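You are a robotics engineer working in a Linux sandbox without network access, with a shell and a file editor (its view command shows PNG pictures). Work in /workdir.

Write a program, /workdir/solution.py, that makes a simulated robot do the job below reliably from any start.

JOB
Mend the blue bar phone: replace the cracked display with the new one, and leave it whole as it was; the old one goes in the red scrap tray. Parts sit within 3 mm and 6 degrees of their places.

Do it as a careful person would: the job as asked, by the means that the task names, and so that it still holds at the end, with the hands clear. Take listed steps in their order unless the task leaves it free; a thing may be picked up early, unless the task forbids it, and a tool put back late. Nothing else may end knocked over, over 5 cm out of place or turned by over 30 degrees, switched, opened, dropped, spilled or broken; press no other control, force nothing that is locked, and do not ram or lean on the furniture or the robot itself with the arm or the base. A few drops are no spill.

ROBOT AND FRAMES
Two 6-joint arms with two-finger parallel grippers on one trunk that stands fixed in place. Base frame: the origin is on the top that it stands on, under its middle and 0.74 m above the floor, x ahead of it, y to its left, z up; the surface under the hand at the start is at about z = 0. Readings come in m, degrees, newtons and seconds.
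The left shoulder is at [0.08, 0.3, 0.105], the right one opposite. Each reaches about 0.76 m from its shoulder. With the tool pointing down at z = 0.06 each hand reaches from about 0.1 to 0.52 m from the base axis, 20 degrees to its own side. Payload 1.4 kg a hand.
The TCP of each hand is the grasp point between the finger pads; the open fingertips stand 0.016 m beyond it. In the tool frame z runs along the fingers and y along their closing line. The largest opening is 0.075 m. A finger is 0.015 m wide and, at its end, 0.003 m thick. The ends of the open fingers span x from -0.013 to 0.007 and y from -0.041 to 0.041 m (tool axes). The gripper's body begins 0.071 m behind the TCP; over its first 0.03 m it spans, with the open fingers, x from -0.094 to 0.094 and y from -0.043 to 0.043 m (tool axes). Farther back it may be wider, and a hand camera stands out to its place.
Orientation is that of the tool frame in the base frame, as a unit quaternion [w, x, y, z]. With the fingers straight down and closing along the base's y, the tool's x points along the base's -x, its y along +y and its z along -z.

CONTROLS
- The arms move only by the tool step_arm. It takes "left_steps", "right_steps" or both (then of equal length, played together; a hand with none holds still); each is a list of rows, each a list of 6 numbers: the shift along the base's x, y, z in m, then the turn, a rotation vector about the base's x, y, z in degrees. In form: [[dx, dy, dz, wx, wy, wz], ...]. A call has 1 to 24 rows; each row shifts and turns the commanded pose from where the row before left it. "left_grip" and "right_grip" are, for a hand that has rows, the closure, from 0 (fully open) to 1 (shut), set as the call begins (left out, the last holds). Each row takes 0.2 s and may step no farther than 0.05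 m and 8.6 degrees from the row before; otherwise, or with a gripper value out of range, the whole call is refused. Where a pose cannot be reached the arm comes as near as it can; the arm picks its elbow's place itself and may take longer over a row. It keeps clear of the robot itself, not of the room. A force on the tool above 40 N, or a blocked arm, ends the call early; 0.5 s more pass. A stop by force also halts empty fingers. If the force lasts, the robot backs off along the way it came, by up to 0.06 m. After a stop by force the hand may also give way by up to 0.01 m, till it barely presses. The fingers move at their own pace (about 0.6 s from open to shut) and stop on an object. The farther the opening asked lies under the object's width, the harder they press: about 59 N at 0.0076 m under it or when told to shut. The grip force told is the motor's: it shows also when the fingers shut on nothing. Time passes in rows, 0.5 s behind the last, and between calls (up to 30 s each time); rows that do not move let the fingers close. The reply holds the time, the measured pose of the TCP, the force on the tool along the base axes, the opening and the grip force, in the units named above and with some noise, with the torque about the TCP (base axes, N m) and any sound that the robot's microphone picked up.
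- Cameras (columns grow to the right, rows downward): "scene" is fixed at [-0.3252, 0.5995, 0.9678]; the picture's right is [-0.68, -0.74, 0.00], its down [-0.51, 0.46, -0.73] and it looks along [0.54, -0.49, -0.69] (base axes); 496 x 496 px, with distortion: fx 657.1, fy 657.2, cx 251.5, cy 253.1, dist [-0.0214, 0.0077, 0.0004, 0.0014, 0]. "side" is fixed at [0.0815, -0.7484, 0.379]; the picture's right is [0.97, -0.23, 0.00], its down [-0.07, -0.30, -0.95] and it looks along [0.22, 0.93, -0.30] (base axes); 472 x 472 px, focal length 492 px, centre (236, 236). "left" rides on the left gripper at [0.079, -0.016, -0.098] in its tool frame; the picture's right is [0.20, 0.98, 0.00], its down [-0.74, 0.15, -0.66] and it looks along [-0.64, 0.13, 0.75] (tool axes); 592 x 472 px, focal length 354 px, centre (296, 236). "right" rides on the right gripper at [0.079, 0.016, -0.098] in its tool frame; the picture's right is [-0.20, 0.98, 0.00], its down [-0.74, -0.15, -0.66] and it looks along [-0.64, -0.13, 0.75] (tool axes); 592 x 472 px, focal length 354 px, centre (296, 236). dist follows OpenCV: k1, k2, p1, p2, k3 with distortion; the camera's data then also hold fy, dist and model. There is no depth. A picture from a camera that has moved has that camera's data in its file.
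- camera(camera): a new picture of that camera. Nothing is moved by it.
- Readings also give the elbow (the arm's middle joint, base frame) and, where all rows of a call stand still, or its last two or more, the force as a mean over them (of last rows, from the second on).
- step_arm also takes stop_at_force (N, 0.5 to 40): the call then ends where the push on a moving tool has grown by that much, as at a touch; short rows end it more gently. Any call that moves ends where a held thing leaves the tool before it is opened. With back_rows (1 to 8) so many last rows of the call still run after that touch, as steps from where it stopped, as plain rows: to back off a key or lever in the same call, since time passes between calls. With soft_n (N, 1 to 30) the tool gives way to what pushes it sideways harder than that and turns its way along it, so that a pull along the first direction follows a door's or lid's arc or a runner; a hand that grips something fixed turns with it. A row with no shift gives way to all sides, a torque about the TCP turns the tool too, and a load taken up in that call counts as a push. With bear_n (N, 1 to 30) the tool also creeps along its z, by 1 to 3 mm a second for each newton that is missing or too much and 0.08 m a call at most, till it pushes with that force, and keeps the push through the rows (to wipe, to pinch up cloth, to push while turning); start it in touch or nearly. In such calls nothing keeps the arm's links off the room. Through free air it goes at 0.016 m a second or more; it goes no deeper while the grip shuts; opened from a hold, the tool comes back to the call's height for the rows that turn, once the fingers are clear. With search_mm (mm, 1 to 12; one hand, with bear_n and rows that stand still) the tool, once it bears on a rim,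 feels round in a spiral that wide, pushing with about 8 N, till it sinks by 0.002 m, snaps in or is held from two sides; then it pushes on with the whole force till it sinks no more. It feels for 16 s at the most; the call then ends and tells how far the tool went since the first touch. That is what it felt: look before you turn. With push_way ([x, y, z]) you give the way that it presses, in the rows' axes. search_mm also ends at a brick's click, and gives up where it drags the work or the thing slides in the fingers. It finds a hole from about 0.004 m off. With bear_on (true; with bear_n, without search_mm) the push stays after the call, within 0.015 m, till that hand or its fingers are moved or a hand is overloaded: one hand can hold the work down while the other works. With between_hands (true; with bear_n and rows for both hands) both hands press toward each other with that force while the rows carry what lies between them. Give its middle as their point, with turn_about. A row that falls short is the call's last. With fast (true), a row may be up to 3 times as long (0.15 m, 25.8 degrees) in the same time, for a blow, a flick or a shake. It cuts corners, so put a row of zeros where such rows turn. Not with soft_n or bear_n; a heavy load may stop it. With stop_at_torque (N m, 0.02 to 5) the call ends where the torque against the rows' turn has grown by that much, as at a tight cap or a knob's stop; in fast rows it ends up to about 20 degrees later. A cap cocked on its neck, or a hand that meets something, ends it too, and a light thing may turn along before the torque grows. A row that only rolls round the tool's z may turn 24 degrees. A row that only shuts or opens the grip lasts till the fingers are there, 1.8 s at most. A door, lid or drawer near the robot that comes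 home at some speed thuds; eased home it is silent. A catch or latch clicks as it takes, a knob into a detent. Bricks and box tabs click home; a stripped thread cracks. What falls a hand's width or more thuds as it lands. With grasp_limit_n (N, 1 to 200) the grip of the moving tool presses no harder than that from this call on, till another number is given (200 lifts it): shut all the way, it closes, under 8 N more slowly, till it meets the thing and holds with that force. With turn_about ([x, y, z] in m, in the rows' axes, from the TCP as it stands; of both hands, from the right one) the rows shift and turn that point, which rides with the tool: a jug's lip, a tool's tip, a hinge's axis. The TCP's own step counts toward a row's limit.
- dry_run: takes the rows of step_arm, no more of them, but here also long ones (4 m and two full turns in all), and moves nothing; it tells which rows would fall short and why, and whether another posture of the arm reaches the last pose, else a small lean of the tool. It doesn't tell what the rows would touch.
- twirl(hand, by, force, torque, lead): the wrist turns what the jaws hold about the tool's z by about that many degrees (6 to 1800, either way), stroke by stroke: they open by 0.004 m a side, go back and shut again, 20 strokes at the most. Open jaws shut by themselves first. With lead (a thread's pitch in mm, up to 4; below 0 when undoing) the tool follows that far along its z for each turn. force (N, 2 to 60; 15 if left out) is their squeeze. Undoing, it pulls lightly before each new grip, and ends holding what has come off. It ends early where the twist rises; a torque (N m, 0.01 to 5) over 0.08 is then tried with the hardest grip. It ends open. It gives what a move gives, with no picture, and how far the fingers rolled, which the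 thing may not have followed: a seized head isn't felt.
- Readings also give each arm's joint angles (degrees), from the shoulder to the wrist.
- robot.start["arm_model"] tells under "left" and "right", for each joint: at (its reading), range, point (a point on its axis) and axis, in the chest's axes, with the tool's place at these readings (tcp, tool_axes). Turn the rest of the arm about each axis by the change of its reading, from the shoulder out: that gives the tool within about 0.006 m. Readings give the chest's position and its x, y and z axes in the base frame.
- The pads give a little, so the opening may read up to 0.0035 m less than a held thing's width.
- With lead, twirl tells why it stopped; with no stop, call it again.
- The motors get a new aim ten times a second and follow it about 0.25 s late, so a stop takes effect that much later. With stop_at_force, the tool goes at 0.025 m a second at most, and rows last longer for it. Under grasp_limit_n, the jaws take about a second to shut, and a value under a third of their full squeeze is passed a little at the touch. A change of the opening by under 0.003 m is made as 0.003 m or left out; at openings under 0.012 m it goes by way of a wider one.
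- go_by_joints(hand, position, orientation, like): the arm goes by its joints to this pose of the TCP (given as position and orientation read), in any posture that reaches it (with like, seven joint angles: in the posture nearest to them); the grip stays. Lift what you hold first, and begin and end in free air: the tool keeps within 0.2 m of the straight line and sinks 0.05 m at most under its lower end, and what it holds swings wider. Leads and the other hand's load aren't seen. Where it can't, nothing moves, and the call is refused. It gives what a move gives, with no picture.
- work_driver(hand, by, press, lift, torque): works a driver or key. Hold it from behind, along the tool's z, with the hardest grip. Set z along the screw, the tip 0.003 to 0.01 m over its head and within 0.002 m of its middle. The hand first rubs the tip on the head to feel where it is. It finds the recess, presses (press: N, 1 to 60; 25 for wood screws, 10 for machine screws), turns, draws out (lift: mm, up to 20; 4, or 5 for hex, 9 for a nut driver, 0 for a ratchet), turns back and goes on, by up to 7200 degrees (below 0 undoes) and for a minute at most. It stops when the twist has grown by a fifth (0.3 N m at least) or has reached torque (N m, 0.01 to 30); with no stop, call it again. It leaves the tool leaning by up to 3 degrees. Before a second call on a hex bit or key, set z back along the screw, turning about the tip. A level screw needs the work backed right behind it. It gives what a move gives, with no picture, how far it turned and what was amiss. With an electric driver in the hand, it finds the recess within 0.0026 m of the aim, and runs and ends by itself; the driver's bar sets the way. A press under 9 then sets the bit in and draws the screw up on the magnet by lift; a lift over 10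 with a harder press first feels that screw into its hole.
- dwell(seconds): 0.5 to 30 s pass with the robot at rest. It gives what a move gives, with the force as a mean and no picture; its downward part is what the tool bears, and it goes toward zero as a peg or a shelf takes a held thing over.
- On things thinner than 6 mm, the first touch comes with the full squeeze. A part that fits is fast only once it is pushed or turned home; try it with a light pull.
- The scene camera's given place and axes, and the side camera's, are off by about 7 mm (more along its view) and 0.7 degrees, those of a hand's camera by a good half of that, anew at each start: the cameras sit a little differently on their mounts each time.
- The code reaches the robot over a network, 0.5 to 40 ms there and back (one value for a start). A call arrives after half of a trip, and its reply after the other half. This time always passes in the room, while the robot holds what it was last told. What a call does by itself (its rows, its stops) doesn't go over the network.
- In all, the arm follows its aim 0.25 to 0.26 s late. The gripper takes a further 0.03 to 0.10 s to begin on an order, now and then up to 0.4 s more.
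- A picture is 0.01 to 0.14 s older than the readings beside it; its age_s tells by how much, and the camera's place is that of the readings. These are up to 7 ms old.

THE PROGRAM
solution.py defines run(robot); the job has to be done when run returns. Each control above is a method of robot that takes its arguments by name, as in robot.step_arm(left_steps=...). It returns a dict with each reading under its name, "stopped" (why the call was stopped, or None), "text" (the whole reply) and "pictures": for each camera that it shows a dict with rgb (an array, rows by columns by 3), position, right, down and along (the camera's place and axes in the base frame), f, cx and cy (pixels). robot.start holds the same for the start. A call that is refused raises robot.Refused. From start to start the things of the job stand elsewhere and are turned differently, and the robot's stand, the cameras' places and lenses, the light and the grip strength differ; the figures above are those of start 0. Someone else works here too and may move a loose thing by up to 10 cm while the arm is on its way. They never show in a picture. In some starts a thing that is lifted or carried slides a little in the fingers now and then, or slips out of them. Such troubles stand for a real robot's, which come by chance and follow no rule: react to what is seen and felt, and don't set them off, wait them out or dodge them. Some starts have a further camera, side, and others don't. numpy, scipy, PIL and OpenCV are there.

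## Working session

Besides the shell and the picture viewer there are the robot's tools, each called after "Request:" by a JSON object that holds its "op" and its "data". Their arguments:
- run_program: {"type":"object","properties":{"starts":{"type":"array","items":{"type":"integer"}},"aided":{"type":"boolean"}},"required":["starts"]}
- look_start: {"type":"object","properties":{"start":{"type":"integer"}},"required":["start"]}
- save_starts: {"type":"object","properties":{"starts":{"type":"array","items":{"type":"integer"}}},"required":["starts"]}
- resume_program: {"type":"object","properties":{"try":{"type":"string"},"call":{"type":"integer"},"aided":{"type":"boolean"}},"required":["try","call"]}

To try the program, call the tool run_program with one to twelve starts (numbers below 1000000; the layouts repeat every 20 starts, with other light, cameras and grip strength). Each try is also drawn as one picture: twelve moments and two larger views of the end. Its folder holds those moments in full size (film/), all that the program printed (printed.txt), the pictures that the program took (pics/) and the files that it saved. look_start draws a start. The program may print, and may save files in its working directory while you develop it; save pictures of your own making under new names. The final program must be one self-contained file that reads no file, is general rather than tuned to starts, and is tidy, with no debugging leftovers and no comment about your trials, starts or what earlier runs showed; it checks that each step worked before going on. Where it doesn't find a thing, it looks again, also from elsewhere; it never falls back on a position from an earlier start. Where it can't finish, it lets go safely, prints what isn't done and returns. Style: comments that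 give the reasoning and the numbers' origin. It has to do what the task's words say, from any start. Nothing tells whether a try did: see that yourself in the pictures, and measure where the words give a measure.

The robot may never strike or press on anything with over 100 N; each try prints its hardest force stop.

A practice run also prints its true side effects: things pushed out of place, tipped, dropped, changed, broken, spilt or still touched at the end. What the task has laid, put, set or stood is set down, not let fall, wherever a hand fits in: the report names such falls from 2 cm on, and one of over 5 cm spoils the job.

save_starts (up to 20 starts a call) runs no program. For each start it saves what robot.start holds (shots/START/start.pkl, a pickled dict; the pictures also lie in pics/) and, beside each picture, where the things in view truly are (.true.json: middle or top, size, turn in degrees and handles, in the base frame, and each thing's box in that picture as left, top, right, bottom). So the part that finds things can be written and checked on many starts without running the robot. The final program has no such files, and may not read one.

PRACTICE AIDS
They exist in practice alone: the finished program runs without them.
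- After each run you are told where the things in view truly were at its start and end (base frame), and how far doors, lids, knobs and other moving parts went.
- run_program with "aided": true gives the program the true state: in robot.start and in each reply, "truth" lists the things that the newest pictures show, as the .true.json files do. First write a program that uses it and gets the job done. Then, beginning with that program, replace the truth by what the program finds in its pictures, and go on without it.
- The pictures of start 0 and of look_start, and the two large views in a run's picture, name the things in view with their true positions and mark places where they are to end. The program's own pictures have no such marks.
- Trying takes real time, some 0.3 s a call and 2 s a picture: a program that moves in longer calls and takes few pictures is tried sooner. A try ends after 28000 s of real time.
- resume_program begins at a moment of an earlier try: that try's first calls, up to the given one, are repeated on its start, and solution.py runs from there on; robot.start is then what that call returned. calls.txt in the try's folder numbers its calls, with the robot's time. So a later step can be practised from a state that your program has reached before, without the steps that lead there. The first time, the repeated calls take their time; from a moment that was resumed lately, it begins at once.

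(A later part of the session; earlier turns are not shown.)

```bash
cd /workdir/dev; cat src/a_geom.py src/d_arm.py
```

```text
"""Replace the cracked display of the blue bar phone.

The phone is a stack: rear housing (fast in its holder), display, steel frame (which carries the keys and the
earpiece) and front cover. So cover and frame are laid on the table, the cracked display goes into the scrap
tray, the new one into its seat, and frame and cover are pressed back on until they snap.

The arms are soft and their readings are off by millimetres and degrees, while the parts fit to half a millimetre.
So every grasp and every fit is steered by the hand's own camera: edge models of the things are fitted to its
pictures, which tells where they are relative to the fingers and to each other.

Lengths are in mm, angles in degrees, forces in N. A pose is a 4 x 4 matrix, in the base frame unless said otherwise.
"""
import functools
import itertools
from collections import namedtuple
from dataclasses import dataclass

import cv2
import numpy as np
from numpy.linalg import inv, norm
from scipy import fft
from scipy.spatial.transform import Rotation


class Mishap(Exception):
    """A step went wrong, but may be tried again."""


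class Failure(Exception):
    """The job cannot be finished."""


# ---------------------------------------------------------------- geometry

def pose(x=0., y=0., z=0., yaw=0., pitch=0.):
    T = np.eye(4)
    T[:3, :3] = Rotation.from_euler('yz', [pitch, yaw], degrees=True).as_matrix()
    T[:3, 3] = x, y, z
    return T


def plus(T, step):
    """T shifted by step[:3] and turned about its own origin by the rotation vector step[3:]."""
    X = T.copy()
    X[:3, 3] += step[:3]
    X[:3, :3] = cv2.Rodrigues(np.radians(step[3:]))[0] @ T[:3, :3]
    return X


def minus(A, B):
    """The step that takes B to A."""
    return np.r_[A[:3, 3] - B[:3, 3], Rotation.from_matrix(A[:3, :3] @ B[:3, :3].T).as_rotvec(degrees=True)]


def twist(step):
    return plus(np.eye(4), step)


def offset(A, B):
    """The step that takes B to A, along the axes of B."""
    return minus(inv(B) @ A, np.eye(4))


def at_height(T, z):
    return pose(z=z - T[2, 3]) @ T


def levelled(T):
    return pose(*T[:3, 3], bearing(T[:3, 0]))


def apply(T, points):
    return np.asarray(points, float) @ T[:3, :3].T + T[:3, 3]


def unit(v):
    return v / (norm(v, axis=-1, keepdims=True) + 1e-12)


def wrap(angle):
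    return (angle + 180) % 360 - 180


def bearing(v):
    return np.degrees(np.arctan2(v[1], v[0]))


def apart(A, B):
    """Distance of two poses as seen from above."""
    return norm(A[:2, 3] - B[:2, 3])


def grid(middle, cells, cell):
    """A level square of points round middle."""
    steps = (np.arange(cells) - cells // 2) * cell
    return middle + np.dstack([*np.meshgrid(steps, steps, indexing='ij'), np.zeros((cells, cells))])


def outside(box, points):
    """Signed distance from a rounded box (middle x, middle y, length, width, corner radius), seen from above."""
    x, y, length, width, radius = box
    d = abs(points[..., :2] - [x, y]) - [length / 2 - radius, width / 2 - radius]
    return norm(np.maximum(d, 0), axis=-1) + np.minimum(d.max(-1), 0) - radius


def outside_solid(solid, points):
    """The same for a solid (box, bottom, top, holes...)."""
    return np.max([outside(solid[0], points)] + [-outside(hole, points) for hole in solid[3:]], axis=0)


def outline(box, spacing):
    """Points round a rounded box, and the outward normal at each."""
    x, y, length, width, radius = box
    a, b = length / 2 - radius, width / 2 - radius
    middles = lambda n: (np.arange(n) + .5) / max(n, 1)
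    long, short = (2 * middles(round(2 * half / spacing)) - 1 for half in (a, b))
    arc = middles(max(1, round(np.pi / 2 * radius / spacing))) * np.pi / 2
    half = ([(a, b * t, 1, 0) for t in short] + [(a, b, np.cos(t), np.sin(t)) for t in arc]
            + [(a * t, b, 0, 1) for t in long] + [(-a, b, -np.sin(t), np.cos(t)) for t in arc])
    both = np.r_[half, np.negative(half)]
    return both[:, :2] + radius * both[:, 2:] + [x, y], both[:, 2:]


# ---------------------------------------------------------------- the arms

DOWN = pose(pitch=180)      # fingers down, closing along y, the camera behind them and looking ahead
TIP = 16                    # the fingertips stand this far beyond the TCP
WIDE = 75                   # the largest opening
# The outline of a finger as its camera sees it: tool frame, y counted outward from the gripping face.
FINGER = np.array([[5, 7.63, -10.56], [5.6, 2.47, 15.98], [4.58, 0, 16.09], [-5.55, 0, 15.93], [-23.92, 0, -4.1]])
FINGER_SOLID = np.linspace(*([(x, y, z) for x in (back, 5.6) for y in (0, thickness)]
                             for back, thickness, z in ((-5.6, 3, 16), (-24, 6.4, -4))), 5).reshape(-1, 3)
FINGER_ROOT = np.array([[-50, 0, -45], [-20, 30, -70], [12, 60, -50], [12, 42, -42]])
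BODY = np.array([(x, y, -71) for x in np.linspace(-94, 94, 11) for y in (-43, 0, 43)]
                + [(115, y, -98) for y in (-35, 0, 35)])        # the gripper's underside, and its camera
BODY_ROW = 420              # from this row of a hand's picture on, the gripper's body is in the way


class Arm:
    """One arm with its hand and camera. `pose` is where the tool truly is, as far as the pictures have shown."""

    def __init__(self, robot, side):
        self.robot, self.side, self.sign = robot, side, 1 if side == 'left' else -1
        self.take(robot.start)
        self.command = self.read.copy()
        self.error = np.zeros(6)                            # the true pose less the reading
        self.mount, self.calibrated = inv(self.read) @ camera_pose(robot.start['pictures'][side]), False
        self.load, self.sounds = 0, ''                      # the width of what is held; what has been heard
        model, chest = robot.start['arm_model'][side], np.multiply(robot.start['chest position'], 1000)
        real = np.any(model['axis'], axis=1)                # the list of seven has one joint that is not there
        self.axes, self.pivots = unit(np.array(model['axis'])[real]), np.array(model['point'])[real] * 1000 + chest
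        self.angles, self.ranges = np.array(model['at'])[real], np.array(model['range'])[real]
        self.tool = pose(*(np.multiply(model['tcp'], 1000) + chest))
        self.tool[:3, :3] = np.transpose(model['tool_axes'])
        self.foot = pose(*self.pivots[0][:2])

    @property
    def pose(self):
        return plus(self.read, self.error)

    @property
    def lag(self):
        """How far the tool has stayed above its command."""
        return self.read[2, 3] - self.command[2, 3]

    @property
    def strayed(self):
        """How far the tool is from its command."""
        return norm(self.read[:3, 3] - self.command[:3, 3])

    @property
    def emptied(self):
        """Whether the fingers have lost what they held."""
        return self.width < self.load - 3

    def take(self, reply):
        self.read = pose(*np.multiply(reply[self.side + '_position'], 1000))
        self.read[:3, :3] = Rotation.from_quat(np.roll(reply[self.side + '_orientation'], -1)).as_matrix()
        self.force = np.array(reply[self.side + '_contact_force'])
        self.width, self.squeeze = reply[self.side + '_grip_width'] * 1000, reply[self.side + '_grip_force']

    def heading(self, T):
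        """The bearing of a tool pose from the arm's foot, and how far the wrist is rolled from that bearing."""
        out = bearing(T[:3, 3] - self.foot[:3, 3])
        return out, wrap(bearing(T[:3, 1]) - 90 - out)

    def slack(self, T):
        """Degrees that the joints have left to their limits at this tool pose; below 0 if it is out of reach."""
        T = plus(T, -self.error)
        out, roll = self.heading(T)
        q = np.array([-self.sign * out, 20, 90, 70, 90, self.sign * roll])      # elbow up; the arms are mirror images
        for _ in range(12):
            X, axes, pivots = np.eye(4), [], []
            for axis, pivot, angle in zip(self.axes, self.pivots, q - self.angles):
                axes.append(X[:3, :3] @ axis)
                pivots.append(apply(X, pivot))
                turn = twist(np.r_[0, 0, 0, axis * angle])
                turn[:3, 3] = pivot - apply(turn, pivot)
                X = X @ turn
            X = X @ self.tool
            miss = minus(T, X)
            if abs(miss).max() < .3:
                return min((q - self.ranges[:, 0]).min(), (self.ranges[:, 1] - q).min())
            J = np.c_[np.radians(np.cross(axes, X[:3, 3] - pivots)), axes]
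            q = q + np.clip(np.linalg.solve(J @ J.T + 1e-3 * np.eye(6), J @ miss), -25, 25)
        return -1

    def strain(self, T):
        """A cost for holding the tool so: a wrist rolled far, and an arm stretched or folded, are less sure."""
        return (self.heading(T)[1] / 90) ** 2 + ((apart(T, self.foot) - 280) / 150) ** 2

    def drawn_in(self, T, distance):
        return pose(*unit(self.foot[:2, 3] - T[:2, 3]) * distance) @ T

    def eased(self, T):
        """This pose, or if it is out of reach the nearest one toward the foot that is not."""
        return next((X for X in (self.drawn_in(T, d) for d in range(0, 120, 10)) if self.slack(X) > 1), T)

    def rows(self, poses):
        """The steps from the command through these poses in the robot's units, and the command after them."""
        rows, command = [], self.command
        for T in poses:
            row = minus(T, command).round(1)                # as the robot rounds it, so the command stays known
            command = plus(command, row)
            rows.append((row / [1000, 1000, 1000, 1, 1, 1]).tolist())
        return {self.side + '_steps': rows}, command

    def play(self, poses, **options):
        """Lead the command through these poses, 0.2 s each. False if the arm could not reach one of them."""
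        reached = True
        while len(poses):
            rows, self.command = self.rows(poses[:24])
            reply, poses = self.robot.step_arm(**rows, **options), poses[24:]
            self.take(reply)
            self.sounds += ' '.join(line for line in reply['text'].splitlines() if line.startswith('heard'))
            if reply['stopped'] or 'short by' in reply['text']:
                self.command, reached, poses = self.read.copy(), False, []      # the robot goes on from where it is
            if reply['stopped'] or self.emptied:
                raise Mishap(f"the {self.side} arm: {reply['stopped'] or 'the fingers are empty'}")
        return reached

    def line(self, A, B, pace):
        """Poses from A to B, at most pace mm and 8 degrees apart, over which the wrist rolls evenly."""
        (out, roll), (end_out, end_roll) = self.heading(A), self.heading(B)
        rest = minus(plus(B, [0, 0, 0, 0, 0, out + roll - end_out - end_roll]), A)
        turning = abs(end_roll - roll) + norm(rest[3:]) + .42 * norm(rest[:2])      # degrees a mm, close to the foot
        count = int(max(norm(rest[:3]) / pace, turning / 8)) + 1
        poses = [(t, plus(A, rest * t)) for t in np.arange(1, count + 1) / count]
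        return [plus(T, [0, 0, 0, 0, 0, self.heading(T)[0] - out + t * (end_roll - roll)]) for t, T in poses]

    def move(self, *stops, pace=25):
        """Go through these tool poses. False if one of them is out of reach."""
        poses = [self.command]
        for T in stops:
            poses += self.line(poses[-1], plus(T, -self.error), pace)
        return self.play(poses[1:] + poses[-1:])

    def lift(self, rise, pace):
        """Move the command up or down, wherever the arm itself has got to."""
        return self.move(pose(z=rise) @ plus(self.command, self.error), pace=pace)

    def nudge(self, T, sink=None):
        """Add to the command what the tool still lacks to be at T; with sink, go down by that whatever T's height."""
        miss = np.clip(minus(T, self.pose), -3, 3)
        if sink:
            miss[2] = -sink
        if not self.play([plus(self.command, miss)]):
            raise Mishap(f'the {self.side} arm is at the end of its reach')

    def settle(self, T, aside, above):
        """Friction leaves the tool up to 2.5 mm from its command; nudges take up that slack without overshooting.
        Three times that much means that the tool is blocked."""
        for _ in range(8):
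            if (abs(minus(T, self.pose)) > [aside, aside, above, .8, .8, .6]).any() and self.strayed < 7.5:
                self.nudge(T)

    def relax(self):
        """Bring the command to where the tool is, so that it neither presses nor creeps on."""
        self.move(self.pose, pace=8)

    def ease_off(self):
        """Take all but a little of the pressure off what is held, so that the arm does not jump when it lets go."""
        self.move(pose(z=-1) @ self.pose, pace=4)

    def touch_down(self, T, step):
        """Go straight down toward T in steps, until the tool stays behind by more than friction explains."""
        stalls = 0
        while stalls < 2 and self.lag < 12:
            if self.pose[2, 3] < T[2, 3] - 15:
                raise Mishap('nothing was touched')
            height = self.read[2, 3]
            self.nudge(T, step)
            stalls = stalls + 1 if self.lag > 3 and height - self.read[2, 3] < step / 3 else 0

    def grip(self, opening, force=200):
        self.load = 0
        self.play([self.command] * 5, grasp_limit_n=force, **{self.side + '_grip': 1 - min(opening / WIDE, 1)})

    def fingers(self, shape, opening=None):
        return [(shape + [0, (opening or self.width) / 2, 0]) * [1, side, 1] for side in (1, -1)]

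    def photo(self):
        """A new picture of the hand's camera, with the gripper masked out."""
        picture = Picture(self.robot.camera(camera=self.side)['pictures'][self.side], self.pose @ self.mount, self)
        for finger in self.fingers(np.r_[FINGER, FINGER_ROOT]):
            cv2.fillPoly(picture.mask, [picture.project(apply(self.pose, finger)).round().astype(np.int32)], 1)
        picture.mask[BODY_ROW:] = 1
        picture.mask = cv2.dilate(picture.mask, np.ones((7, 7), np.uint8))
        return picture

    def calibrate(self, pictures):
        """Find where the camera truly sits on the hand from the outline of the fingers, and correct the pictures.

        In the mean of pictures from several places the background is blurred and the fingers are not.
        """
        lens = self.robot.start['pictures'][self.side]
        mean = Picture(dict(lens, rgb=np.mean([picture.rgb for picture in pictures], 0)), self.mount)
        edges = np.array([(*point, *unit(b - a) * side, *DARK)
                          for side, finger in zip((1, -1), self.fingers(FINGER)) for a, b in zip(finger, finger[1:])
                          for point in np.linspace(a, b, int(norm(b - a) / 1.5) + 2)[1:-1]])
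        spread = np.diag([4, 4, 5, .2, .2, .2]) ** 2        # a turn of the camera looks just like a shift
        shifts = itertools.product(range(-9, 10, 3), range(-9, 10, 3), range(-12, 13, 6))
        seen, score = max((mean.fit(edges, pose(), spread, pose(*self.mount[:3, :3] @ shift)) for shift in shifts),
                          key=lambda fit: fit[1])
        if score > .8:                                      # a fit to only one finger scores under 0.7
            correction = inv(self.mount) @ inv(seen) @ self.mount
            self.mount, self.calibrated = self.mount @ correction, True
            for picture in pictures:
                picture.camera = picture.camera @ correction
```

```bash
cd /workdir/dev; cat src/b_models.py src/c_vision.py
```

```text
# ---------------------------------------------------------------- what the things look like

# How the inside of an outline differs from what lies round it, as weights on red, green and blue. Shiny things
# and edges against an unknown ground may differ either way.
ANY, LIGHT, DARK = (0, 0, 0), (.33, .34, .33), (-.33, -.34, -.33)
RED, BLUE, GREEN, TINTED = (1, 0, -1), (-1, 0, 1), (-.5, 1, -.5), (-.5, 0, -.5)
# The foot of a wall shows only on the side that faces the camera, that of a low wall only if it does so well; a top
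# edge in one colour shows only on the far side. These are the limits for the cosine of the wall to the line of sight.
ALL, NEAR, NEAR_TALL, FAR = 0, .15, .001, -.02

# How far a thing may be from where it is thought to be: standard deviations along and about its own axes.
FIXED = np.zeros(6)
LEVEL = np.array([12, 12, 0, 0, 0, 10])     # it lies flat
ASKEW = np.array([10, 10, 8, 8, 8, 10])     # it may lie on something
HELD = np.array([2, 2, 2, 3, 3, 3])


class Model:
    """Edges (box, height, contrast, side) to look for, and solids (box, bottom, top, holes...) that hide things.

    Where edges alone could mislead, there are also patches (points, test of their colours) and a tint (test of each
    pixel) to search by. The origin lies under the middle of the thing, x points to the phone's display end.
    """

    def __init__(self, top, edges, solids, patches=(), tint=None, spacing=1.6):
        rows = []
        for box, z, contrast, side in edges:
            rows += [(*p, z, *n, 0, *contrast, side) for p, n in zip(*outline(box, spacing))]
        self.points, self.normals, self.contrast, side = np.split(np.array(rows, float), [3, 6, 9], axis=1)
        self.tangents, self.side = np.cross([0, 0, 1], self.normals), side[:, 0]
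        self.top, self.solids, self.box, self.patches, self.tint = top, solids, solids[0][0], patches, tint
        self.small = self.box[2] < 40
        self.face = np.c_[self.points, self.tangents][abs(self.points[:, 2] - top) < 2.5]   # alike from every side

    def leeway(self, freedom):
        """The part of a freedom that a picture can decide. Of a small thing it tells the distance too poorly, and
        tilt and turn only roughly: in the hand the fingers settle those better."""
        long, wide = np.minimum(np.divide(self.box[2:4], 35), 1) ** 2
        turning = (.01, .01, .1) if freedom is HELD else (wide, long, 1)
        return freedom * [1, 1, .01, *turning] if self.small else freedom

    def hides(self, points, eye):
        """Which points lie behind this thing, or within a millimetre of its silhouette, as seen from eye."""
        hidden = np.zeros(len(points), bool)
        for box, bottom, top, *holes in self.solids:
            rise = np.maximum(np.linspace(bottom, top, 4)[:, None] - points[:, 2], 0)
            crossings = points + (eye - points) * (rise / (eye[2] - points[:, 2]))[..., None]
            margin = np.clip(rise - 1, -.2, 1)
            through = [(outside(hole, crossings) < -margin).all(0) for hole in holes]
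            hidden |= ((outside(box, crossings) < margin) & (rise > .3)).any(0) & ~np.any(through, axis=0)
        return hidden


def disc(x, y, diameter):
    return x, y, diameter, diameter, diameter / 2


def patch(box, z, spacing):
    """Rows of points that fill a box."""
    points = grid(np.array([*box[:2], z]), int(max(box[2:4]) / spacing) | 1, spacing).reshape(-1, 3)
    return points[outside(box, points) < 0]


def is_red(rgb):
    """The tray's red is 1.5 to 2.4 times its green and blue; on the grey and blue bench that ratio is 1 at most."""
    return rgb[..., 0] > 1.25 * rgb[..., 1:].max(-1)


def is_yellow(rgb):
    return rgb[..., :2].min(-1) > 1.3 * rgb[..., 2]


def roughness(rgb):
    """The share of abrupt changes along rows of points: over 0.38 on cracked glass, under 0.14 on whole glass."""
    return np.mean(abs(np.diff(np.log(rgb[:, 1].clip(0) + 10), 2)) > .12)


# All sizes were measured by triangulation, from hand-camera pictures of the parts taken from many sides.
PLATE, HOUSING = (0, 0, 149, 99.65, 5.9), (0, 0, 126, 55.7, 10.1)
RAILS = [(0, y, 59.9, 11.1, 2.7) for y in (-34.8, 34.8)]
RIM_OUT, RIM_IN = (24, 0, 47.4, 43.75, 1), (24, 0, 44.9, 41, .5)      # the low white rim round the display's seat
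HOLDER = Model(
    8.5,
    [(PLATE, 7.6, ANY, ALL), (HOUSING, 8.8, DARK, NEAR), ((0, 0, 122.8, 52.6, 8.6), 16.3, GREEN, ALL),
     (RIM_OUT, 17.6, LIGHT, FAR), (RIM_IN, 17.6, DARK, NEAR)]
    + [(disc(x, y, 5.9), 9.2, LIGHT, ALL) for x in (-66.2, 66.2) for y in (-42.2, 42.2)]
    + [(rail, z, RED, side) for rail in RAILS for z, side in ((13.2, FAR), (8.6, NEAR))]
    + [(disc(-50.2 + 10.41 * i, y, 6.1), 16.2, LIGHT, ALL) for i in range(5) for y in (-13.6, 0, 13.6)],
    [(PLATE, 0, 7.6), (HOUSING, 8, 16.2)] + [(rail, 8, 13.2) for rail in RAILS])

PANEL = (0, 0, 43.9, 39.6, .5)
GLASS, STRIP = (2.3, 0, 35.9, 36.1, .5), (-19.35, 0, 3.5, 27.1, .5)   # the orange strip marks the keypad end
WHOLE, CRACKED = (Model(5.3, [(PANEL, 5.3, LIGHT, ALL), (GLASS, 5.3, TINTED, ALL), (STRIP, 5.3, RED, ALL)],
                        [(PANEL, 0, 5.3)], [(patch((2.3, 0, 30, 30, 0), 5.3, 2), test)])
                  for test in (lambda rgb: roughness(rgb) < .3, lambda rgb: roughness(rgb) > .17))

STEEL, WINDOW = (0, 0, 118.6, 51.35, 6.3), (25.6, 0, 35.5, 35.7, 1)
FRAME = Model(6.35, [(STEEL, 6.35, ANY, ALL), (STEEL, 0, ANY, NEAR), (WINDOW, 6.35, ANY, NEAR)],
              [(STEEL, 0, 6.35, WINDOW)])

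MAT = (0, 0, 37.7, 41.8, 2)
KEYPAD = Model(6.4, [((-12.48 + 9.03 * i, y, 7.68, 11.71, 2.55), 6.4, LIGHT, FAR)
                     for i in range(4) for y in (-13.08, 0, 13.08)] + [(MAT, .5, ANY, NEAR)],
               [(MAT, 0, 4.4), ((1, 0, 35, 38, 2), 4.4, 6.4)])
BAND = (0, 0, 14.7, 41.8, 2)
CALL_KEYS = Model(6.4, [((-1, y, 10.6, 10.7, 2.55), 6.4, LIGHT, FAR) for y in (-13.57, 13.57)]
                  + [((-1, 0, 11.7, 13.65, 2.55), 6.4, LIGHT, FAR), (disc(-.6, -13.6, 4.46), 6.4, RED, ALL),
                     (disc(-.6, 13.6, 4.46), 6.4, GREEN, ALL), (BAND, 4.5, ANY, FAR), (BAND, .5, ANY, NEAR)],
                  [(BAND, 0, 4.4), ((-1, 0, 12, 38, 2), 4.4, 6.4)])
BLOCK = (0, 0, 8.1, 19.8, 2)
EARPIECE = Model(4.5, [(BLOCK, .5, DARK, NEAR), ((0, 0, 5.2, 15.5, 2.1), 4.5, RED, ALL)], [(BLOCK, 0, 3.3)],
                 [(patch((0, 0, 3, 13, 0), 4.5, 1), lambda rgb: is_yellow(rgb).mean() > .5)], is_yellow, 1)

SHELL, KEY_WINDOW, LENS = (0, 0, 126, 56.1, 10.7), (-26.9, 0, 53.7, 39.3, 3), (25.96, 0, 37.9, 38, 3.3)
COVER = Model(12.4, [(SHELL, 12.4, ANY, FAR), (SHELL, 0, BLUE, NEAR), ((25.96, 0, 44.5, 44.6, 5.5), 12.7, RED, ALL),
                     (LENS, 12.7, DARK, ALL), (KEY_WINDOW, 12.4, RED, NEAR)], [(SHELL, 0, 12.4, KEY_WINDOW, LENS)])

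BIN, BIN_WALL, BIN_IN = (0, 0, 100, 75, 6), (0, 0, 98, 73, 5), (0, 0, 95, 70, 3.5)
TRAY = Model(20, [(BIN, 19.5, RED, FAR), (BIN, 0, RED, NEAR_TALL)],
             [(BIN_WALL, 0, 20, BIN_IN), (BIN_WALL, 0, 4)],
             [(patch((0, 0, 85, 60, 0), 4, 5), lambda rgb: is_red(rgb).mean() > .6),
              # The other job's pressure plate is as red, but larger.
              (np.insert(outline((0, 0, 116, 91, 14), 4)[0], 2, 0, axis=1), lambda rgb: is_red(rgb).mean() < .2)],
             is_red)


# ---------------------------------------------------------------- pictures

FEW = 20                    # fewer edge points than this could match anything


def camera_pose(data):
    T = pose(*np.multiply(data['position'], 1000))
    T[:3, :3] = Rotation.from_matrix(np.transpose([data['right'], data['down'], data['along']])).as_matrix()
    return T


class Picture:
    """A picture with the pose of its camera. Edge sets are arrays of rows (point, tangent, contrast)."""

    def __init__(self, data, camera, arm=None):
        self.camera, self.arm = camera, arm
        self.doubt = np.repeat([5, 2.5] if arm else [7, .7], 3)     # how far off the camera's pose may be
        self.rgb = cv2.GaussianBlur(data['rgb'].astype(np.float32), (0, 0), .7)
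        self.focal = np.array([data['f'], data.get('fy', data['f'])])
        self.centre = np.array([data['cx'], data['cy']])
        self.mask = np.zeros(self.rgb.shape[:2], np.uint8)

    def project(self, points):
        P = apply(inv(self.camera), points)
        return P[..., :2] / np.maximum(P[..., 2:], 1) * self.focal + self.centre

    def sample(self, pixels):
        return cv2.remap(self.rgb, pixels.astype(np.float32), None, cv2.INTER_CUBIC, borderMode=cv2.BORDER_REPLICATE)

    def shows(self, pixels):
        inside = ((pixels > 3) & (pixels < np.subtract(self.mask.shape[::-1], 4))).all(-1)
        index = np.where(inside[..., None], pixels, 0).round().astype(int)
        return inside & (self.mask[index[..., 1], index[..., 0]] == 0)

    def visible(self, rows, T, screens):
        """Those rows whose points, given in the frame of T, are in the picture and behind no screen (model, pose)."""
        rows = rows[self.shows(self.project(apply(T, rows[:, :3])))]
        for model, X in screens:
            rows = rows[~model.hides(apply(inv(X) @ T, rows[:, :3]), apply(inv(X), self.camera[:3, 3]))]
        return rows

    def bears_out(self, model, T, screens):
        """Whether the patches of a model at T look as they should, as far as they are in view."""
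        patches = [(self.visible(points, T, [*screens, (model, T)]), test) for points, test in model.patches]
        return all(len(points) < FEW or test(self.sample(self.project(apply(T, points))[None])[0])
                   for points, test in patches)

    def in_view(self, parts, T, screens):
        """The edges of parts (model, pose on T) that this picture should show, in the frame of T."""
        eye, edges = self.camera[:3, 3], []
        for model, local in parts:
            facing = (unit(apply(inv(T @ local), eye) - model.points) * model.normals).sum(1)
            keep = (facing - model.side) * model.side >= 0
            edges.append(np.c_[apply(local, model.points), model.tangents @ local[:3, :3].T, model.contrast][keep])
        return self.visible(np.concatenate(edges), T, screens)

    def trace(self, edges, T, reach):
        """Look across each edge, reach pixels to both sides, for the best step of the expected contrast.

        Returns where it lies, the direction across it, and a weight that is 0 where there is none.
        """
        pixels = self.project(apply(T, edges[:, :3]))
        along = unit(self.project(apply(T, edges[:, :3] + .1 * edges[:, 3:6])) - pixels)
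        across = np.c_[-along[:, 1], along[:, 0]]
        s = np.arange(-reach - 1.5, reach + 1.6, .5)
        lines = pixels[:, None] + s[:, None] * across[:, None]
        profile = sum(self.sample(lines + k * along[:, None]) for k in (-1, 0, 1)) / 3
        step, mean, s = profile[:, :-4] - profile[:, 4:], (profile[:, :-4] + profile[:, 4:]) / 2, s[3:-3]
        # Steps count relative to the brightness (kept off zero), so that light and colour cast do not matter.
        level, contrast = mean.mean(2) + 25, edges[:, None, 6:]
        size = np.where(contrast.any(2), (step / (mean + 15) * contrast).sum(2) * level, norm(step, axis=2) / 3 ** .5)
        before, here, after, strength = size[:, :-2], size[:, 1:-1], size[:, 2:], (size / level)[:, 1:-1]
        peak = (here >= before) & (here > after) & (strength > .035)        # above the grain
        merit = peak * np.sqrt(np.clip(strength, 0, .3)) * np.exp(-(s / reach) ** 2)
        best = np.arange(len(edges)), merit.argmax(1)
        a, b, c = before[best], here[best], after[best]
        shift = s[best[1]] + .5 * np.clip((a - c) / (2 * (a - 2 * b + c) - 1e-9), -.5, .5)
        return pixels + shift[:, None] * across, across, peak[best] * np.clip(strength[best] / .15, 0, 1)

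    def fit(self, edges, prior, spread, start=None, reaches=(7, 5, 4, 3, 2.5, 2, 2), least=0):
        """Move a pose until its edges lie on those of the picture; spread is the covariance of the prior pose.

        Returns the pose and the share of the edges (or of least, if they are fewer) that were found within a pixel.
        """
        T, firmness = prior if start is None else start, inv(spread)
        if len(edges) < FEW:
            return T, 0.
        for reach in reaches:
            found, across, weight = self.trace(edges, T, reach)
            for _ in range(3):
                C = inv(self.camera) @ T
                P = apply(C, edges[:, :3])
                miss = ((self.project(apply(T, edges[:, :3])) - found) * across).sum(1)
                slope = across * self.focal / P[:, 2:]
                slope = np.c_[slope, -(slope * P[:, :2]).sum(1) / P[:, 2]] @ C[:3, :3]
                J = np.c_[slope, np.radians(np.cross(edges[:, :3], slope))]
                # Wrong matches fade out, ever more strictly as the reach shrinks.
                w = weight / (1 + (miss / (.22 * reach)) ** 2) ** 2 / (.3 * reach) ** 2
                T = T @ twist(-np.linalg.solve(J.T * w @ J + firmness, J.T * w @ miss + firmness @ offset(T, prior)))
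        return T, np.sum((weight > 0) & (abs(miss) < 1)) / max(len(edges), least)

    def from_above(self, middle, cells, cell):
        """The level plane through middle, seen from above: the points, where they lie in the picture, and the
        change of the logarithmic colours from cell to cell along x and y."""
        points = grid(middle, cells, cell)
        pixels = self.project(points)
        colours = cv2.GaussianBlur(np.log(np.maximum(self.sample(pixels), 0) + 20), (0, 0), .6)
        return points, pixels, np.gradient(colours, axis=(0, 1))

    def likely_poses(self, edges, tint, T, radius, span):
        """The poses, shifted level from T by up to radius and turned by up to span degrees, at which the edges best
        match the picture: their directions are correlated with those in the view from above, at each turn."""
        if len(edges) < FEW:
            return []
        cell, half = 1.5, norm(edges[:, :2], axis=1).max()
        middle = np.r_[T[:2, 3], np.median(apply(T, edges[:, :3])[:, 2])]
        cells = fft.next_fast_len(int(2 * (radius + half) / cell))
        points, pixels, (dx, dy) = self.from_above(middle, cells, cell)
        # Doubling the angle makes both senses of an edge alike; dividing by the strength makes faint ones count.
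        tensor = np.dstack([(dx * dy).mean(2) * 2, (dx * dx - dy * dy).mean(2), (dx * dx + dy * dy).mean(2)])
        tensor = cv2.GaussianBlur(tensor, (0, 0), 1)
        field = -(tensor[..., 1] + 1j * tensor[..., 0]) / (tensor[..., 2] + .03 ** 2) * self.shows(pixels)
        if tint:
            field *= cv2.dilate(tint(self.sample(pixels)).astype(np.uint8), np.ones((5, 5)))
        spectrum, eye = fft.fft2(field.astype(np.complex64)), self.camera[:3, 3]
        best, turns = np.zeros((cells, cells), np.float32), np.zeros((cells, cells))
        for yaw in np.linspace(-span, span, 1 + 2 * round(np.radians(span) * half / 4)):    # 4 mm at the corners
            X, template = plus(T, [0, 0, 0, 0, 0, yaw]), np.zeros((cells, cells), np.complex64)
            rays = apply(X, edges[:, :3]) - eye
            places = eye + rays * (middle[2] - eye[2]) / rays[:, 2:] - middle       # where they appear on the plane
            index = (places[:, :2] / cell).round().astype(int) % cells
            np.add.at(template, tuple(index.T), (edges[:, 3:6] @ X[:3, :3].T @ [1, 1j, 0]) ** 2)
            match = fft.ifft2(spectrum * fft.fft2(template).conj()).real / len(edges)
            turns[match > best] = yaw
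            best = np.maximum(best, match)
        peaks = best == cv2.dilate(best, np.ones((15, 15) if radius > 60 else (3, 3)))
        best *= peaks & (norm(points - middle, axis=2) < radius)
        order = np.unravel_index(np.argsort(-best, axis=None)[:4], best.shape)
        return [plus(T, [*points[i, j] - middle, 0, 0, turns[i, j]]) for i, j in zip(*order) if best[i, j] > .1]
```

```bash
cd /workdir/dev; cat src/z_debug.py; cat build.sh ed.py lib.py sum.sh show.py
```

```text
# ---- debug layer (never part of the final file)
import pickle, time, traceback
np.set_printoptions(suppress=True, linewidth=200, precision=1)
_L = open('log.txt', 'w'); _P = open('pics.pkl', 'wb'); _S = dict(n=0, calls=0, truth={}, clock=0, job=None, fits=[])
def log(*a): print('%4d %5.0f' % (_S['calls'], _S['clock']), *a, file=_L, flush=True)
def v(x, d=1): return '[' + ' '.join('%.*f' % (d, a) for a in x) + ']'
def tp(T): return '(%.0f %.0f %.1f y%.0f t%.1f)' % (*T[:3, 3], wrap(bearing(T[:3, 1]) - 90), np.degrees(np.arccos(min(1, abs(T[2, 2])))))
_NAMES = {'phone': 'rear housing', 'tray': 'red scrap tray', 'cover': 'blue front cover', 'frame': 'steel inner frame', 'keypad': 'number keypad'}
_DROP = [('frame', 'insert'), ('new display', 'insert'), ('cracked display', 'lay')]
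_WALL = []
_RIM = []
_RIM_ON = 'phone'
_OUT = []

def _tr(thing):
    t = _S['truth'].get(_NAMES.get(thing.name, thing.name))
    return '' if not t else 'true(%.0f %.0f %.0f y%.0f t%.0f)' % (t['centre'][0] * 1e3, t['centre'][1] * 1e3, t['foot_top_z'][0] * 1e3, wrap(t['yaw'] + 90), t['tilt'])
class _Robot:
    def __init__(s, r): s.r = r; s.start = r.start; s.Refused = r.Refused
    def __getattr__(s, k):
        def f(**kw):
            _S['calls'] += 1
            if k == 'step_arm' and _S.get('drop') is not None:
                key = [a for a in kw if a.endswith('_steps')][0]; side = key[:-6]; rows = kw[key]; n = int(_S['drop']); _S['drop'] -= len(rows)
                if n < len(rows):
                    _S['drop'] = None; log('   INJECT drop at row', n, 'of', len(rows))
                    r = s.r.step_arm(**{key: rows[:n] or [[0] * 6]})
                    s.r.step_arm(**{key: [[0] * 6], side + '_grip': max(0, 1 - (r[side + '_grip_width'] * 1000 + 4) / 75)})
                    r = dict(s.r.step_arm(**{key: rows[n:n + 1] + [[0] * 6] * 4, side + '_grip': 1})); r['stopped'] = 'injected: the held thing left the tool'; _S['calls'] += 2
                    return r
            r = getattr(s.r, k)(**kw); _S['clock'] = r.get('clock', _S['clock'])
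            for t in r.get('truth') or []:
                if 'centre' in t: _S['truth'][t['name']] = t
            odd = [l[:160] for l in r['text'].splitlines() if l.startswith('heard') or 'short by' in l and k != 'dry_run']
            if odd or r.get('stopped'): log('   !!', r.get('stopped'), odd[:2])
            if k == 'camera': _S['n'] += 1; _S['data'] = r['pictures'][kw['camera']]
            return r
        return f
def _state():
    return {t.name: (t.pose, getattr(t.base, 'name', getattr(t.base, 'side', None)), t.freedom, t.lost) for t in _S['job'].things}
_pi = Picture.__init__
def _init(s, data, camera, arm=None):
    _pi(s, data, camera, arm); s.n = _S['n']
    if data is _S.get('data'):
        d = dict(n=s.n, pic=dict(data, rgb=cv2.imencode('.png', data['rgb'])[1]), state=_state(), truth=dict(_S['truth']), side='scene')
        if arm: d.update(side=arm.side, read=arm.read.copy(), error=arm.error.copy(), mount=arm.mount.copy(), width=arm.width)
        pickle.dump(d, _P); _P.flush()
Picture.__init__ = _init
_sg = Bench.sighting
def _sighting(s, *a):
    r = _sg(s, *a); _S['fits'].append(r); return r
Bench.sighting = _sighting
_see = Bench.see
def _seen(s, picture, thing, *a, **k):
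    _S['fits'] = []; e = picture.arm.error.copy(); ok = _see(s, picture, thing, *a, **k); F = _S['fits']
    b = max(F, key=lambda f: f.score); alt = max([f.score for f in F if norm(minus(f.seen, b.seen)) > 3] + [0])
    log('   #%d see %s %s %.2f/%.2f/%d' % (picture.n, thing.name[:7], 'ok' if ok else 'NO', b.score, alt, len(F)),
        *(('in hand', v(offset(thing.local, DOWN))) if thing.freedom is HELD else (tp(thing.pose), 'derr', v(picture.arm.error - e), _tr(thing))))
    return ok
Bench.see = _seen
def _wrap(cls, name, after=None):
    f = getattr(cls, name); static = isinstance(cls.__dict__[name], staticmethod)
    def d(x): return tp(x) if isinstance(x, np.ndarray) and x.shape == (4, 4) else getattr(x, 'name', getattr(x, 'side', '%.1f' % x if isinstance(x, (int, float)) else ''))
    def g(*a, **k):
        if not after: log(name, *map(d, a))
        if name in ('lay', 'insert'): _S['act'] = name
        r = f(*a, **k)
        if after: log('  ', name, after(r, *a))
        return r
    setattr(cls, name, staticmethod(g) if static else g)
for _n in ('pick', 'lay', 'insert', 'push_home'): _wrap(Job, _n)
_wrap(Job, 'steer', lambda r, *a: v(r))
_po = Job.possible
def _possible(s, part, hold, place):
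    if part.name in _WALL and part.base is s.table and part.freedom is LEVEL and np.allclose(place.pose, part.pose) and not part.by_wall(hold.grasp): return False
    return _po(s, part, hold, place)
Job.possible = _possible
_pk = Job.pick
def _pick(s, arm, part, grasp):
    _pk(s, arm, part, grasp)
    if part.by_wall(grasp) and part.name in _WALL: _WALL.remove(part.name)
Job.pick = _pick
_ph = Job.pushing_hold
Job.pushing_hold = lambda s, p: None if hasattr(p, '_seat') else _ph(s, p)
for _n in ('inspect', 'tour', 'identify', 'park'): _wrap(Bench, _n)
_wrap(Job, 'plan', lambda r, *a: '%s grasp%s -> %s %s' % (r[0].arm.side, tp(r[0].grasp), r[1].support.name, tp(r[1].pose)))
_wrap(Job, 'judge', lambda r, j, p, part: '%s %s %s' % (part.name, part.base.name, _rel(part)))
_wrap(Job, 'check')
_wrap(Bench, 'route', lambda r, j, arm, T: 'strayed %.1f %s' % (arm.strayed, v(minus(arm.read, arm.command))))
_wrap(Bench, 'reaches', lambda r, j, arm, T, *a: '%s %s %s' % (r, arm.side, tp(T)))
def _rel(part):
    a, b = (_S['truth'].get(_NAMES.get(t.name, t.name)) for t in (part, part.home))
    if not (a and b): return ''
    A, B = (pose(*np.multiply(t['centre'], 1e3), t['yaw'] + 90) for t in (a, b))
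    return 'TRUE rel %s tilt %s z %s' % (v((offset(A, B) - np.r_[part.seat[:2, 3], 0, 0, 0, 0])[[0, 1, 5]]), a['tilt'], a['foot_top_z'])
_mf = Part.misfit
def _misfit(s, T):
    r = _mf(s, T); log('   misfit', s.name[:7], v(r, 2), v(offset(T, s.target), 2), _rel(s)); return r
Part.misfit = _misfit
_wrap(Job, 'confirm', lambda r, j, p, part: '#%d %s %s score %.2f' % (p.n, part.name, r, _S['fits'][-1].score))
_sk = Bench.skim
def _skim(s, arm, part, stops):
    r = _sk(s, arm, part, stops); c = _S.setdefault('carries', {}); c[part.name] = c.get(part.name, 0) + 1
    log('   skim', v([(T @ part.local)[2, 3] for T in r], 0))
    if (part.name, _S.get('act')) in _DROP: _DROP.remove((part.name, _S['act'])); _S['drop'] = 1 + _S['rng'].uniform(.2, .9) * sum(len(arm.line(A, B, 10 if part is s.frame else 25)) for A, B in zip(r, r[1:]))
    return r
Bench.skim = _skim
_wrap(Arm, 'touch_down', lambda r, arm, T, *a: 'lag %.1f f %s miss %s' % (arm.lag, v(arm.force), v(minus(arm.pose, T))))
_wrap(Arm, 'grip', lambda r, arm, *a: '%s -> %.1f at %s' % (v(a), arm.width, tp(arm.pose)))
_wrap(Arm, 'settle', lambda r, arm, T, *a: v(minus(arm.pose, T)))
_wrap(Arm, 'nudge', lambda r, arm, T, *a: v(minus(arm.pose, T)) + ' cmd ' + v(minus(arm.command, arm.read)))
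_wrap(Arm, 'relax', lambda r, arm: tp(arm.pose))
_wrap(Arm, 'calibrate', lambda r, arm, *a: '%s %s' % (arm.calibrated, v(arm.mount[:3, 3])))
_td = Job.to_do
def _todo(s):
    if _RIM and s.frame.base is getattr(s, _RIM_ON) and s.cover.base is s.table and s.frame.freedom is not ASKEW and s.frame.freedom is not HELD:
        name, dx, dy = _RIM[0]; p = next(p for p in s.pieces if p.name.startswith(name)); g = _S['rng']; sg = lambda: g.choice([-1, 1])
        if not hasattr(p, '_seat'):
            if all(q.freedom is FIXED for q in s.pieces):
                log('RIM state', *[q.name[:3] + _rel(q)[8:-17] for q in s.pieces])
                if not (dx or dy): raise Failure('end of test')
                p._seat = p.seat; p.put(s.table, p.pose, ASKEW); p.seat = p.seat @ pose(dx * (sg() if name == 'ear' else 1), dy * sg(), .5, g.uniform(-3, 3)); log('RIM', p.name, v(offset(p.seat, p._seat)))
        elif p.base is s.frame:
            p.seat = p._seat; del p._seat; _RIM.pop(0); log('RIM done')
    r = _td(s)
    if _RIM and s.frame.base is getattr(s, _RIM_ON) and s.cover.base is s.table and s.frame.freedom is not ASKEW and s.frame.freedom is not HELD:
        return [x for x in r if x[0] in s.pieces] or [(s.pieces[2], s.frame)]
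    if s.frame.base is s.table and s.frame.freedom is LEVEL:
        for p in s.pieces:
            if p.name in _OUT:
                if p.base is s.table: _OUT.remove(p.name)
                else: return [(p, s.table)] + r
    return r
Job.to_do = _todo
_ji = Job.__init__
def _jinit(s, robot): _ji(s, robot); _S['job'] = s; _S['rng'] = np.random.default_rng(int(robot.start['pictures']['left']['rgb'].sum()))
Job.__init__ = _jinit
_mi = Mishap.__init__
def _minit(s, *a): _mi(s, *a); log('MISHAP', *a)
Mishap.__init__ = _minit
_run = run
_print = print; _said = []
def print(*a, **k):
    if 'file' in k or a[0] != 'again:': return _print(*a, **k)
    m = str(a[1])[:70]
    if m not in _said: _said.append(m); _print('again:', m)
def run(robot):
    t = time.time()
    try: _run(_Robot(robot))
    except Exception: log(traceback.format_exc()); print(traceback.format_exc()[-600:])
    print('calls %d pics %d clock %.0f cpu %.0f real %.0f' % (_S['calls'], _S['n'], _S['clock'], time.process_time(), time.time() - t))
    j = _S['job']; np.save('map.npy', j.clutter / j.evidence); _L.close(); _P.close()
_wrap(Arm, 'lift', lambda r, arm, *a: '%s f %s lag %.1f at %s w %.1f' % (v(a), v(arm.force), arm.lag, tp(arm.pose), arm.width))
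#!/bin/sh
cd /workdir/dev/src
cat a_geom.py b_models.py c_vision.py d_arm.py e_bench.py f_job.py > /workdir/solution.py
[ "$1" = debug ] && cat z_debug.py >> /workdir/solution.py
python3 -m py_compile /workdir/solution.py && wc -l /workdir/solution.py
def sub(f,*pairs):
    p='/workdir/dev/src/'+f; s=open(p).read()
    for a,b in zip(pairs[::2],pairs[1::2]):
        assert s.count(a)==1,(s.count(a),a); s=s.replace(a,b)
    open(p,'w').write(s)
def span(f,a,b,new):
    p='/workdir/dev/src/'+f; s=open(p).read(); i=s.index(a); k=s.index(b,i) if b else len(s)
    open(p,'w').write(s[:i]+new+s[k:])
import pickle,glob,sys,os,time
from PIL import Image
for f in('a_geom','b_models','c_vision','d_arm','e_bench','f_job'): exec(open(f'/workdir/dev/src/{f}.py').read())
np.set_printoptions(suppress=True,linewidth=200,precision=1)
I=np.eye(4)
class FR:
    start=pickle.load(open('/workdir/shots/0/start.pkl','rb'))
    def camera(s,camera): return dict(pictures={camera:s.pic})
def load(run):
    D={}
    with open(glob.glob(f'/workdir/runs/{run}/pics.pkl')[0],'rb') as f:
        while True:
            try: d=pickle.load(f)
            except EOFError: return D
            D[d['n']]=d
def restore(d):
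    """job and picture as they were when picture d was taken"""
    r=FR(); r.pic=dict(d['pic'],rgb=cv2.imdecode(d['pic']['rgb'],1)); j=Job(r)
    B={t.name:t for t in j.things+[j.table]}; B.update({a.side:a for a in j.arms})
    if d['side']!='scene':
        a=B[d['side']]; a.read,a.error,a.mount,a.width=d['read'],d['error'],d['mount'],d['width']; p=a.photo()
    else: p=Picture(r.pic,camera_pose(r.pic))
    for t in j.things:
        if t.name not in d['state']: continue
        T,b,f,lost=d['state'][t.name]
        if b: t.put(B[b],T,next(F for F in(FIXED,LEVEL,ASKEW,HELD) if F[2]==0 and f[2]==0 and (F[0]==0)==(f[0]==0) or (F==f).all()))
        t.lost=lost
    return j,p,B
def edges_of(j,p,t,T):
    return j.edges(p,t,T,False)
def draw(p,sets,s=3,box=None,pad=25):
    uvs=[p.project(apply(T,e[:,:3])) for e,T in sets]
    if box is None: A=np.concatenate(uvs); box=np.r_[np.maximum(A.min(0)-pad,0),A.max(0)+pad].astype(int)
    l,t,r,b=box
    im=cv2.resize(p.rgb[t:b,l:r].clip(0,255).astype(np.uint8),None,fx=s,fy=s,interpolation=cv2.INTER_CUBIC)
    for (e,T),uv in zip(sets,uvs):
        if not len(e): continue
        f,a,w=p.trace(e,T,2); m=((uv-f)*a).sum(1)
        for (u,v),ok in zip(uv,(w>0)&(abs(m)<1)): cv2.circle(im,(int((u-l+.5)*s),int((v-t+.5)*s)),1,(0,255,0) if ok else (255,0,255),-1)
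    return im
def mont(ims,cols,f='/tmp/m.png',size=None,labels=None):
    if size: ims=[cv2.resize(i,None,fx=size/max(i.shape),fy=size/max(i.shape),interpolation=cv2.INTER_AREA) for i in ims]
    h=max(i.shape[0] for i in ims); w=max(i.shape[1] for i in ims); M=np.zeros((h*((len(ims)+cols-1)//cols),w*cols,3),np.uint8)
    for k,i in enumerate(ims):
        M[k//cols*h:k//cols*h+i.shape[0],k%cols*w:k%cols*w+i.shape[1]]=i
        if labels: cv2.putText(M,str(labels[k]),(k%cols*w+3,k//cols*h+14),0,.5,(255,255,0))
    Image.fromarray(M).save(f)
def replay(d,name,radius=0):
    j,p,B=restore(d); t=B[name]; F=[]; sg=j.sighting
    j.sighting=lambda *a:(F.append(sg(*a)),F[-1])[1]
    cam=p.camera.copy(); ok=j.see(p,t,radius); b=max(F,key=lambda f:f.score)
    X=p.camera@inv(cam)@b.seen
    return j,p,t,X,ok,b.score
#!/bin/sh
# one line per step
for d in "$@"; do echo "== $d"; F=/workdir/runs/$d/log.txt; grep -v 'would fall' $F | grep 'INJECT\|MISHAP\|judge\|!!\|^ *[0-9]* *[0-9]* \(pick\|lay\|insert\|push_home\|tour\|inspect\|check\)' | grep -v 'injected' | sed 's/TRUE rel//; s/call key strip/strip/; s/ z \[0\.\([0-9]*\),.*/ z\1/' | cut -c1-5,11-130 | awk '{$1=$1};1' | awk 'NR>7' ; done
# show.py cols size run:n:thing[:radius] ...   (size 0: whole picture)
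exec(open('/workdir/dev/lib.py').read())
ims=[];L=[];C={}; size=int(sys.argv[2])
for a in sys.argv[3:]:
    run,n,*rest=a.split(':'); run=run.replace('s','_start'); D=C.setdefault(run,None) or load(run); C[run]=D
    if not rest: ims.append(cv2.imdecode(D[int(n)]['pic']['rgb'],1)); L.append(a); continue
    name={'old':'cracked display','new':'new display','strip':'call key strip'}.get(rest[0],rest[0])
    j,p,t,X,ok,sc=replay(D[int(n)],name,int(rest[1]) if rest[1:] else 0); e=edges_of(j,p,t,X)
    ims.append(draw(p,[(e,X)],3) if size>0 else draw(p,[(e,X)],1,(0,0,592,472))); L.append('%s %.2f n%d'%(a,sc,len(e)))
mont(ims,int(sys.argv[1]),size=abs(size) or None,labels=L)
```

```bash
cd /workdir/runs/041_start53; ls; grep -v 'route str\|nudge\|relax\|settle\|see phone\|skim\| lift' log.txt | tail -70 | cut -c1-260; cat printed.txt | tail
```

```text
calls.txt
film
film.png
log.txt
map.npy
pics
pics.pkl
printed.txt
solution.py
  63   132    !! None ['heard: pop']
  64   132    #22 see cover ok 0.85/0.48/25 in hand [-0.4 0.1 -20.1 0.6 -0.3 -0.1]
  65   132    reaches True right (235 11 20.1 y31 t0.7)
  65   132    plan right grasp(0 0 20.1 y0 t0.7) -> table (235 11 0.0 y31 t0.0)
  65   132 lay  right cover table (235 11 0.0 y31 t0.0)
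  67   137    #23 see cover ok 0.90/0.40/22 in hand [-0.4 0.0 -20.0 0.1 -0.3 -0.2]
  73   142    touch_down lag 6.7 f [0.6 -0.2 3.5] miss [-0.1 0.9 2.7 0.3 0.1 0.1]
  75   145    grip [64.4] -> 64.4 at (236 12 22.5 y31 t0.3)
  78   148    #24 see cover ok 1.00/0.00/1 (236 10 0.0 y31 t0.0) derr [-0.4 -0.0 -1.4 -0.2 0.2 0.1] true(238 8 0 y30 t0)
  79   148    reaches True right (304 -128 34.6 y1 t0.0)
  80   148    reaches True right (294 -229 18.3 y1 t0.0)
  80   148    plan right grasp(-8 0 18.3 y0 t0.0) -> table (295 -229 0.0 y1 t0.0)
  80   148 pick  right frame (-8 0 18.3 y0 t0.0)
  82   153    grip [65.3] -> 64.4 at (273 -147 88.4 y1 t0.3)
  85   157    grip [61.4] -> 61.5 at (297 -129 47.3 y1 t0.2)
  94   162    steer [0.9 0.4 0.0 0.1 0.2 0.1]
  95   165    grip [0.0 15.0] -> 50.8 at (298 -128 34.6 y1 t0.2)
  96   166    grip [0.0 45.0] -> 50.2 at (298 -128 34.6 y1 t0.2)
  97   167    !! None ['heard: pop']
  98   167    #29 see frame ok 0.99/0.00/1 in hand [6.9 -0.1 -18.4 -0.2 0.4 0.1]
  99   167    reaches True right (288 -229 18.4 y1 t0.4)
  99   167    plan right grasp(-7 0 18.4 y-0 t0.4) -> table (295 -229 0.0 y1 t0.0)
  99   167 lay  right frame table (295 -229 0.0 y1 t0.0)
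 101   172    #30 see frame ok 1.00/0.00/1 in hand [6.8 -0.1 -18.3 -0.2 0.4 0.0]
 108   178    touch_down lag 4.9 f [0.8 0.1 5.0] miss [-0.6 -0.0 -1.1 -0.1 0.1 -0.1]
 110   180    grip [59.2] -> 59.2 at (287 -229 17.5 y1 t0.2)
 113   183    #31 see frame ok 0.99/0.00/1 (294 -228 0.0 y1 t0.0) derr [0.4 0.7 0.7 0.6 -0.2 -0.1] true(294 -229 0 y0 t0)
 114   183    reaches True right (336 -128 35.3 y1 t0.0)
 115   183    reaches True right (336 -128 35.3 y91 t0.0)
 116   183    reaches True right (333 -128 35.9 y1 t10.0)
 117   183    reaches True right (336 -131 35.9 y91 t10.0)
 118   183    reaches True right (336 -125 35.9 y91 t10.0)
 119   183    reaches True right (339 -128 35.9 y1 t10.0)
 120   183    reaches True right (336 -131 35.9 y-89 t10.0)
 121   183    reaches True right (331 -128 36.0 y1 t20.0)
 122   183    reaches False right (166 231 23.7 y93 t20.0)
 123   183    reaches False right (164 232 23.7 y63 t20.0)
 124   183    reaches False right (167 221 23.7 y93 t20.0)
 125   183    reaches True right (336 -133 36.0 y91 t20.0)
 126   183    reaches True right (336 -122 36.0 y91 t20.0)
 127   183    reaches True left (336 -122 36.0 y-89 t20.0)
 128   183    reaches True left (331 -128 36.0 y1 t20.0)
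 129   183    reaches False left (166 232 23.7 y-87 t20.0)
 130   183    reaches True left (331 -128 36.0 y-179 t20.0)
 131   183    reaches True right (336 -133 36.0 y-89 t20.0)
 132   183    reaches False left (166 231 23.7 y-87 t20.0)
 133   183    reaches False left (166 232 23.7 y93 t20.0)
 134   183    reaches False right (166 231 23.7 y93 t20.0)
 135   183    reaches False right (164 232 23.7 y63 t20.0)
 136   183    reaches False right (167 221 23.7 y93 t20.0)
 137   183    reaches False right (166 231 23.7 y93 t20.0)
 138   183    reaches False right (164 232 23.7 y63 t20.0)
 139   183    reaches False right (167 221 23.7 y93 t20.0)
 140   183    reaches False left (167 227 23.0 y-87 t0.0)
 141   183    reaches False left (167 227 23.0 y93 t0.0)
 142   183    reaches False left (166 230 23.6 y-87 t10.0)
 143   183    reaches False left (167 224 23.6 y-87 t10.0)
 144   183    reaches False left (166 230 23.6 y93 t10.0)
 145   183    reaches False left (166 232 23.7 y-87 t20.0)
 146   183    reaches False left (166 231 23.7 y-87 t20.0)
 147   183    reaches False left (166 232 23.7 y93 t20.0)
 148   183    reaches False left (167 227 23.0 y-87 t0.0)
 149   183    reaches False left (167 227 23.0 y93 t0.0)
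 150   183    reaches False left (166 230 23.6 y-87 t10.0)
 151   183    reaches False left (167 224 23.6 y-87 t10.0)
 152   183    reaches False left (166 230 23.6 y93 t10.0)
 153   183    reaches False left (166 232 23.7 y-87 t20.0)
 154   183    reaches False left (166 231 23.7 y-87 t20.0)
 155   183    reaches False left (166 232 23.7 y93 t20.0)
 155   183 park  right
stopped: the hands cannot bring the cracked display to the tray
not done: cracked display to tray, new display to phone, frame to phone, cover to phone
calls 156 pics 31 clock 191 cpu 36 real 259
```

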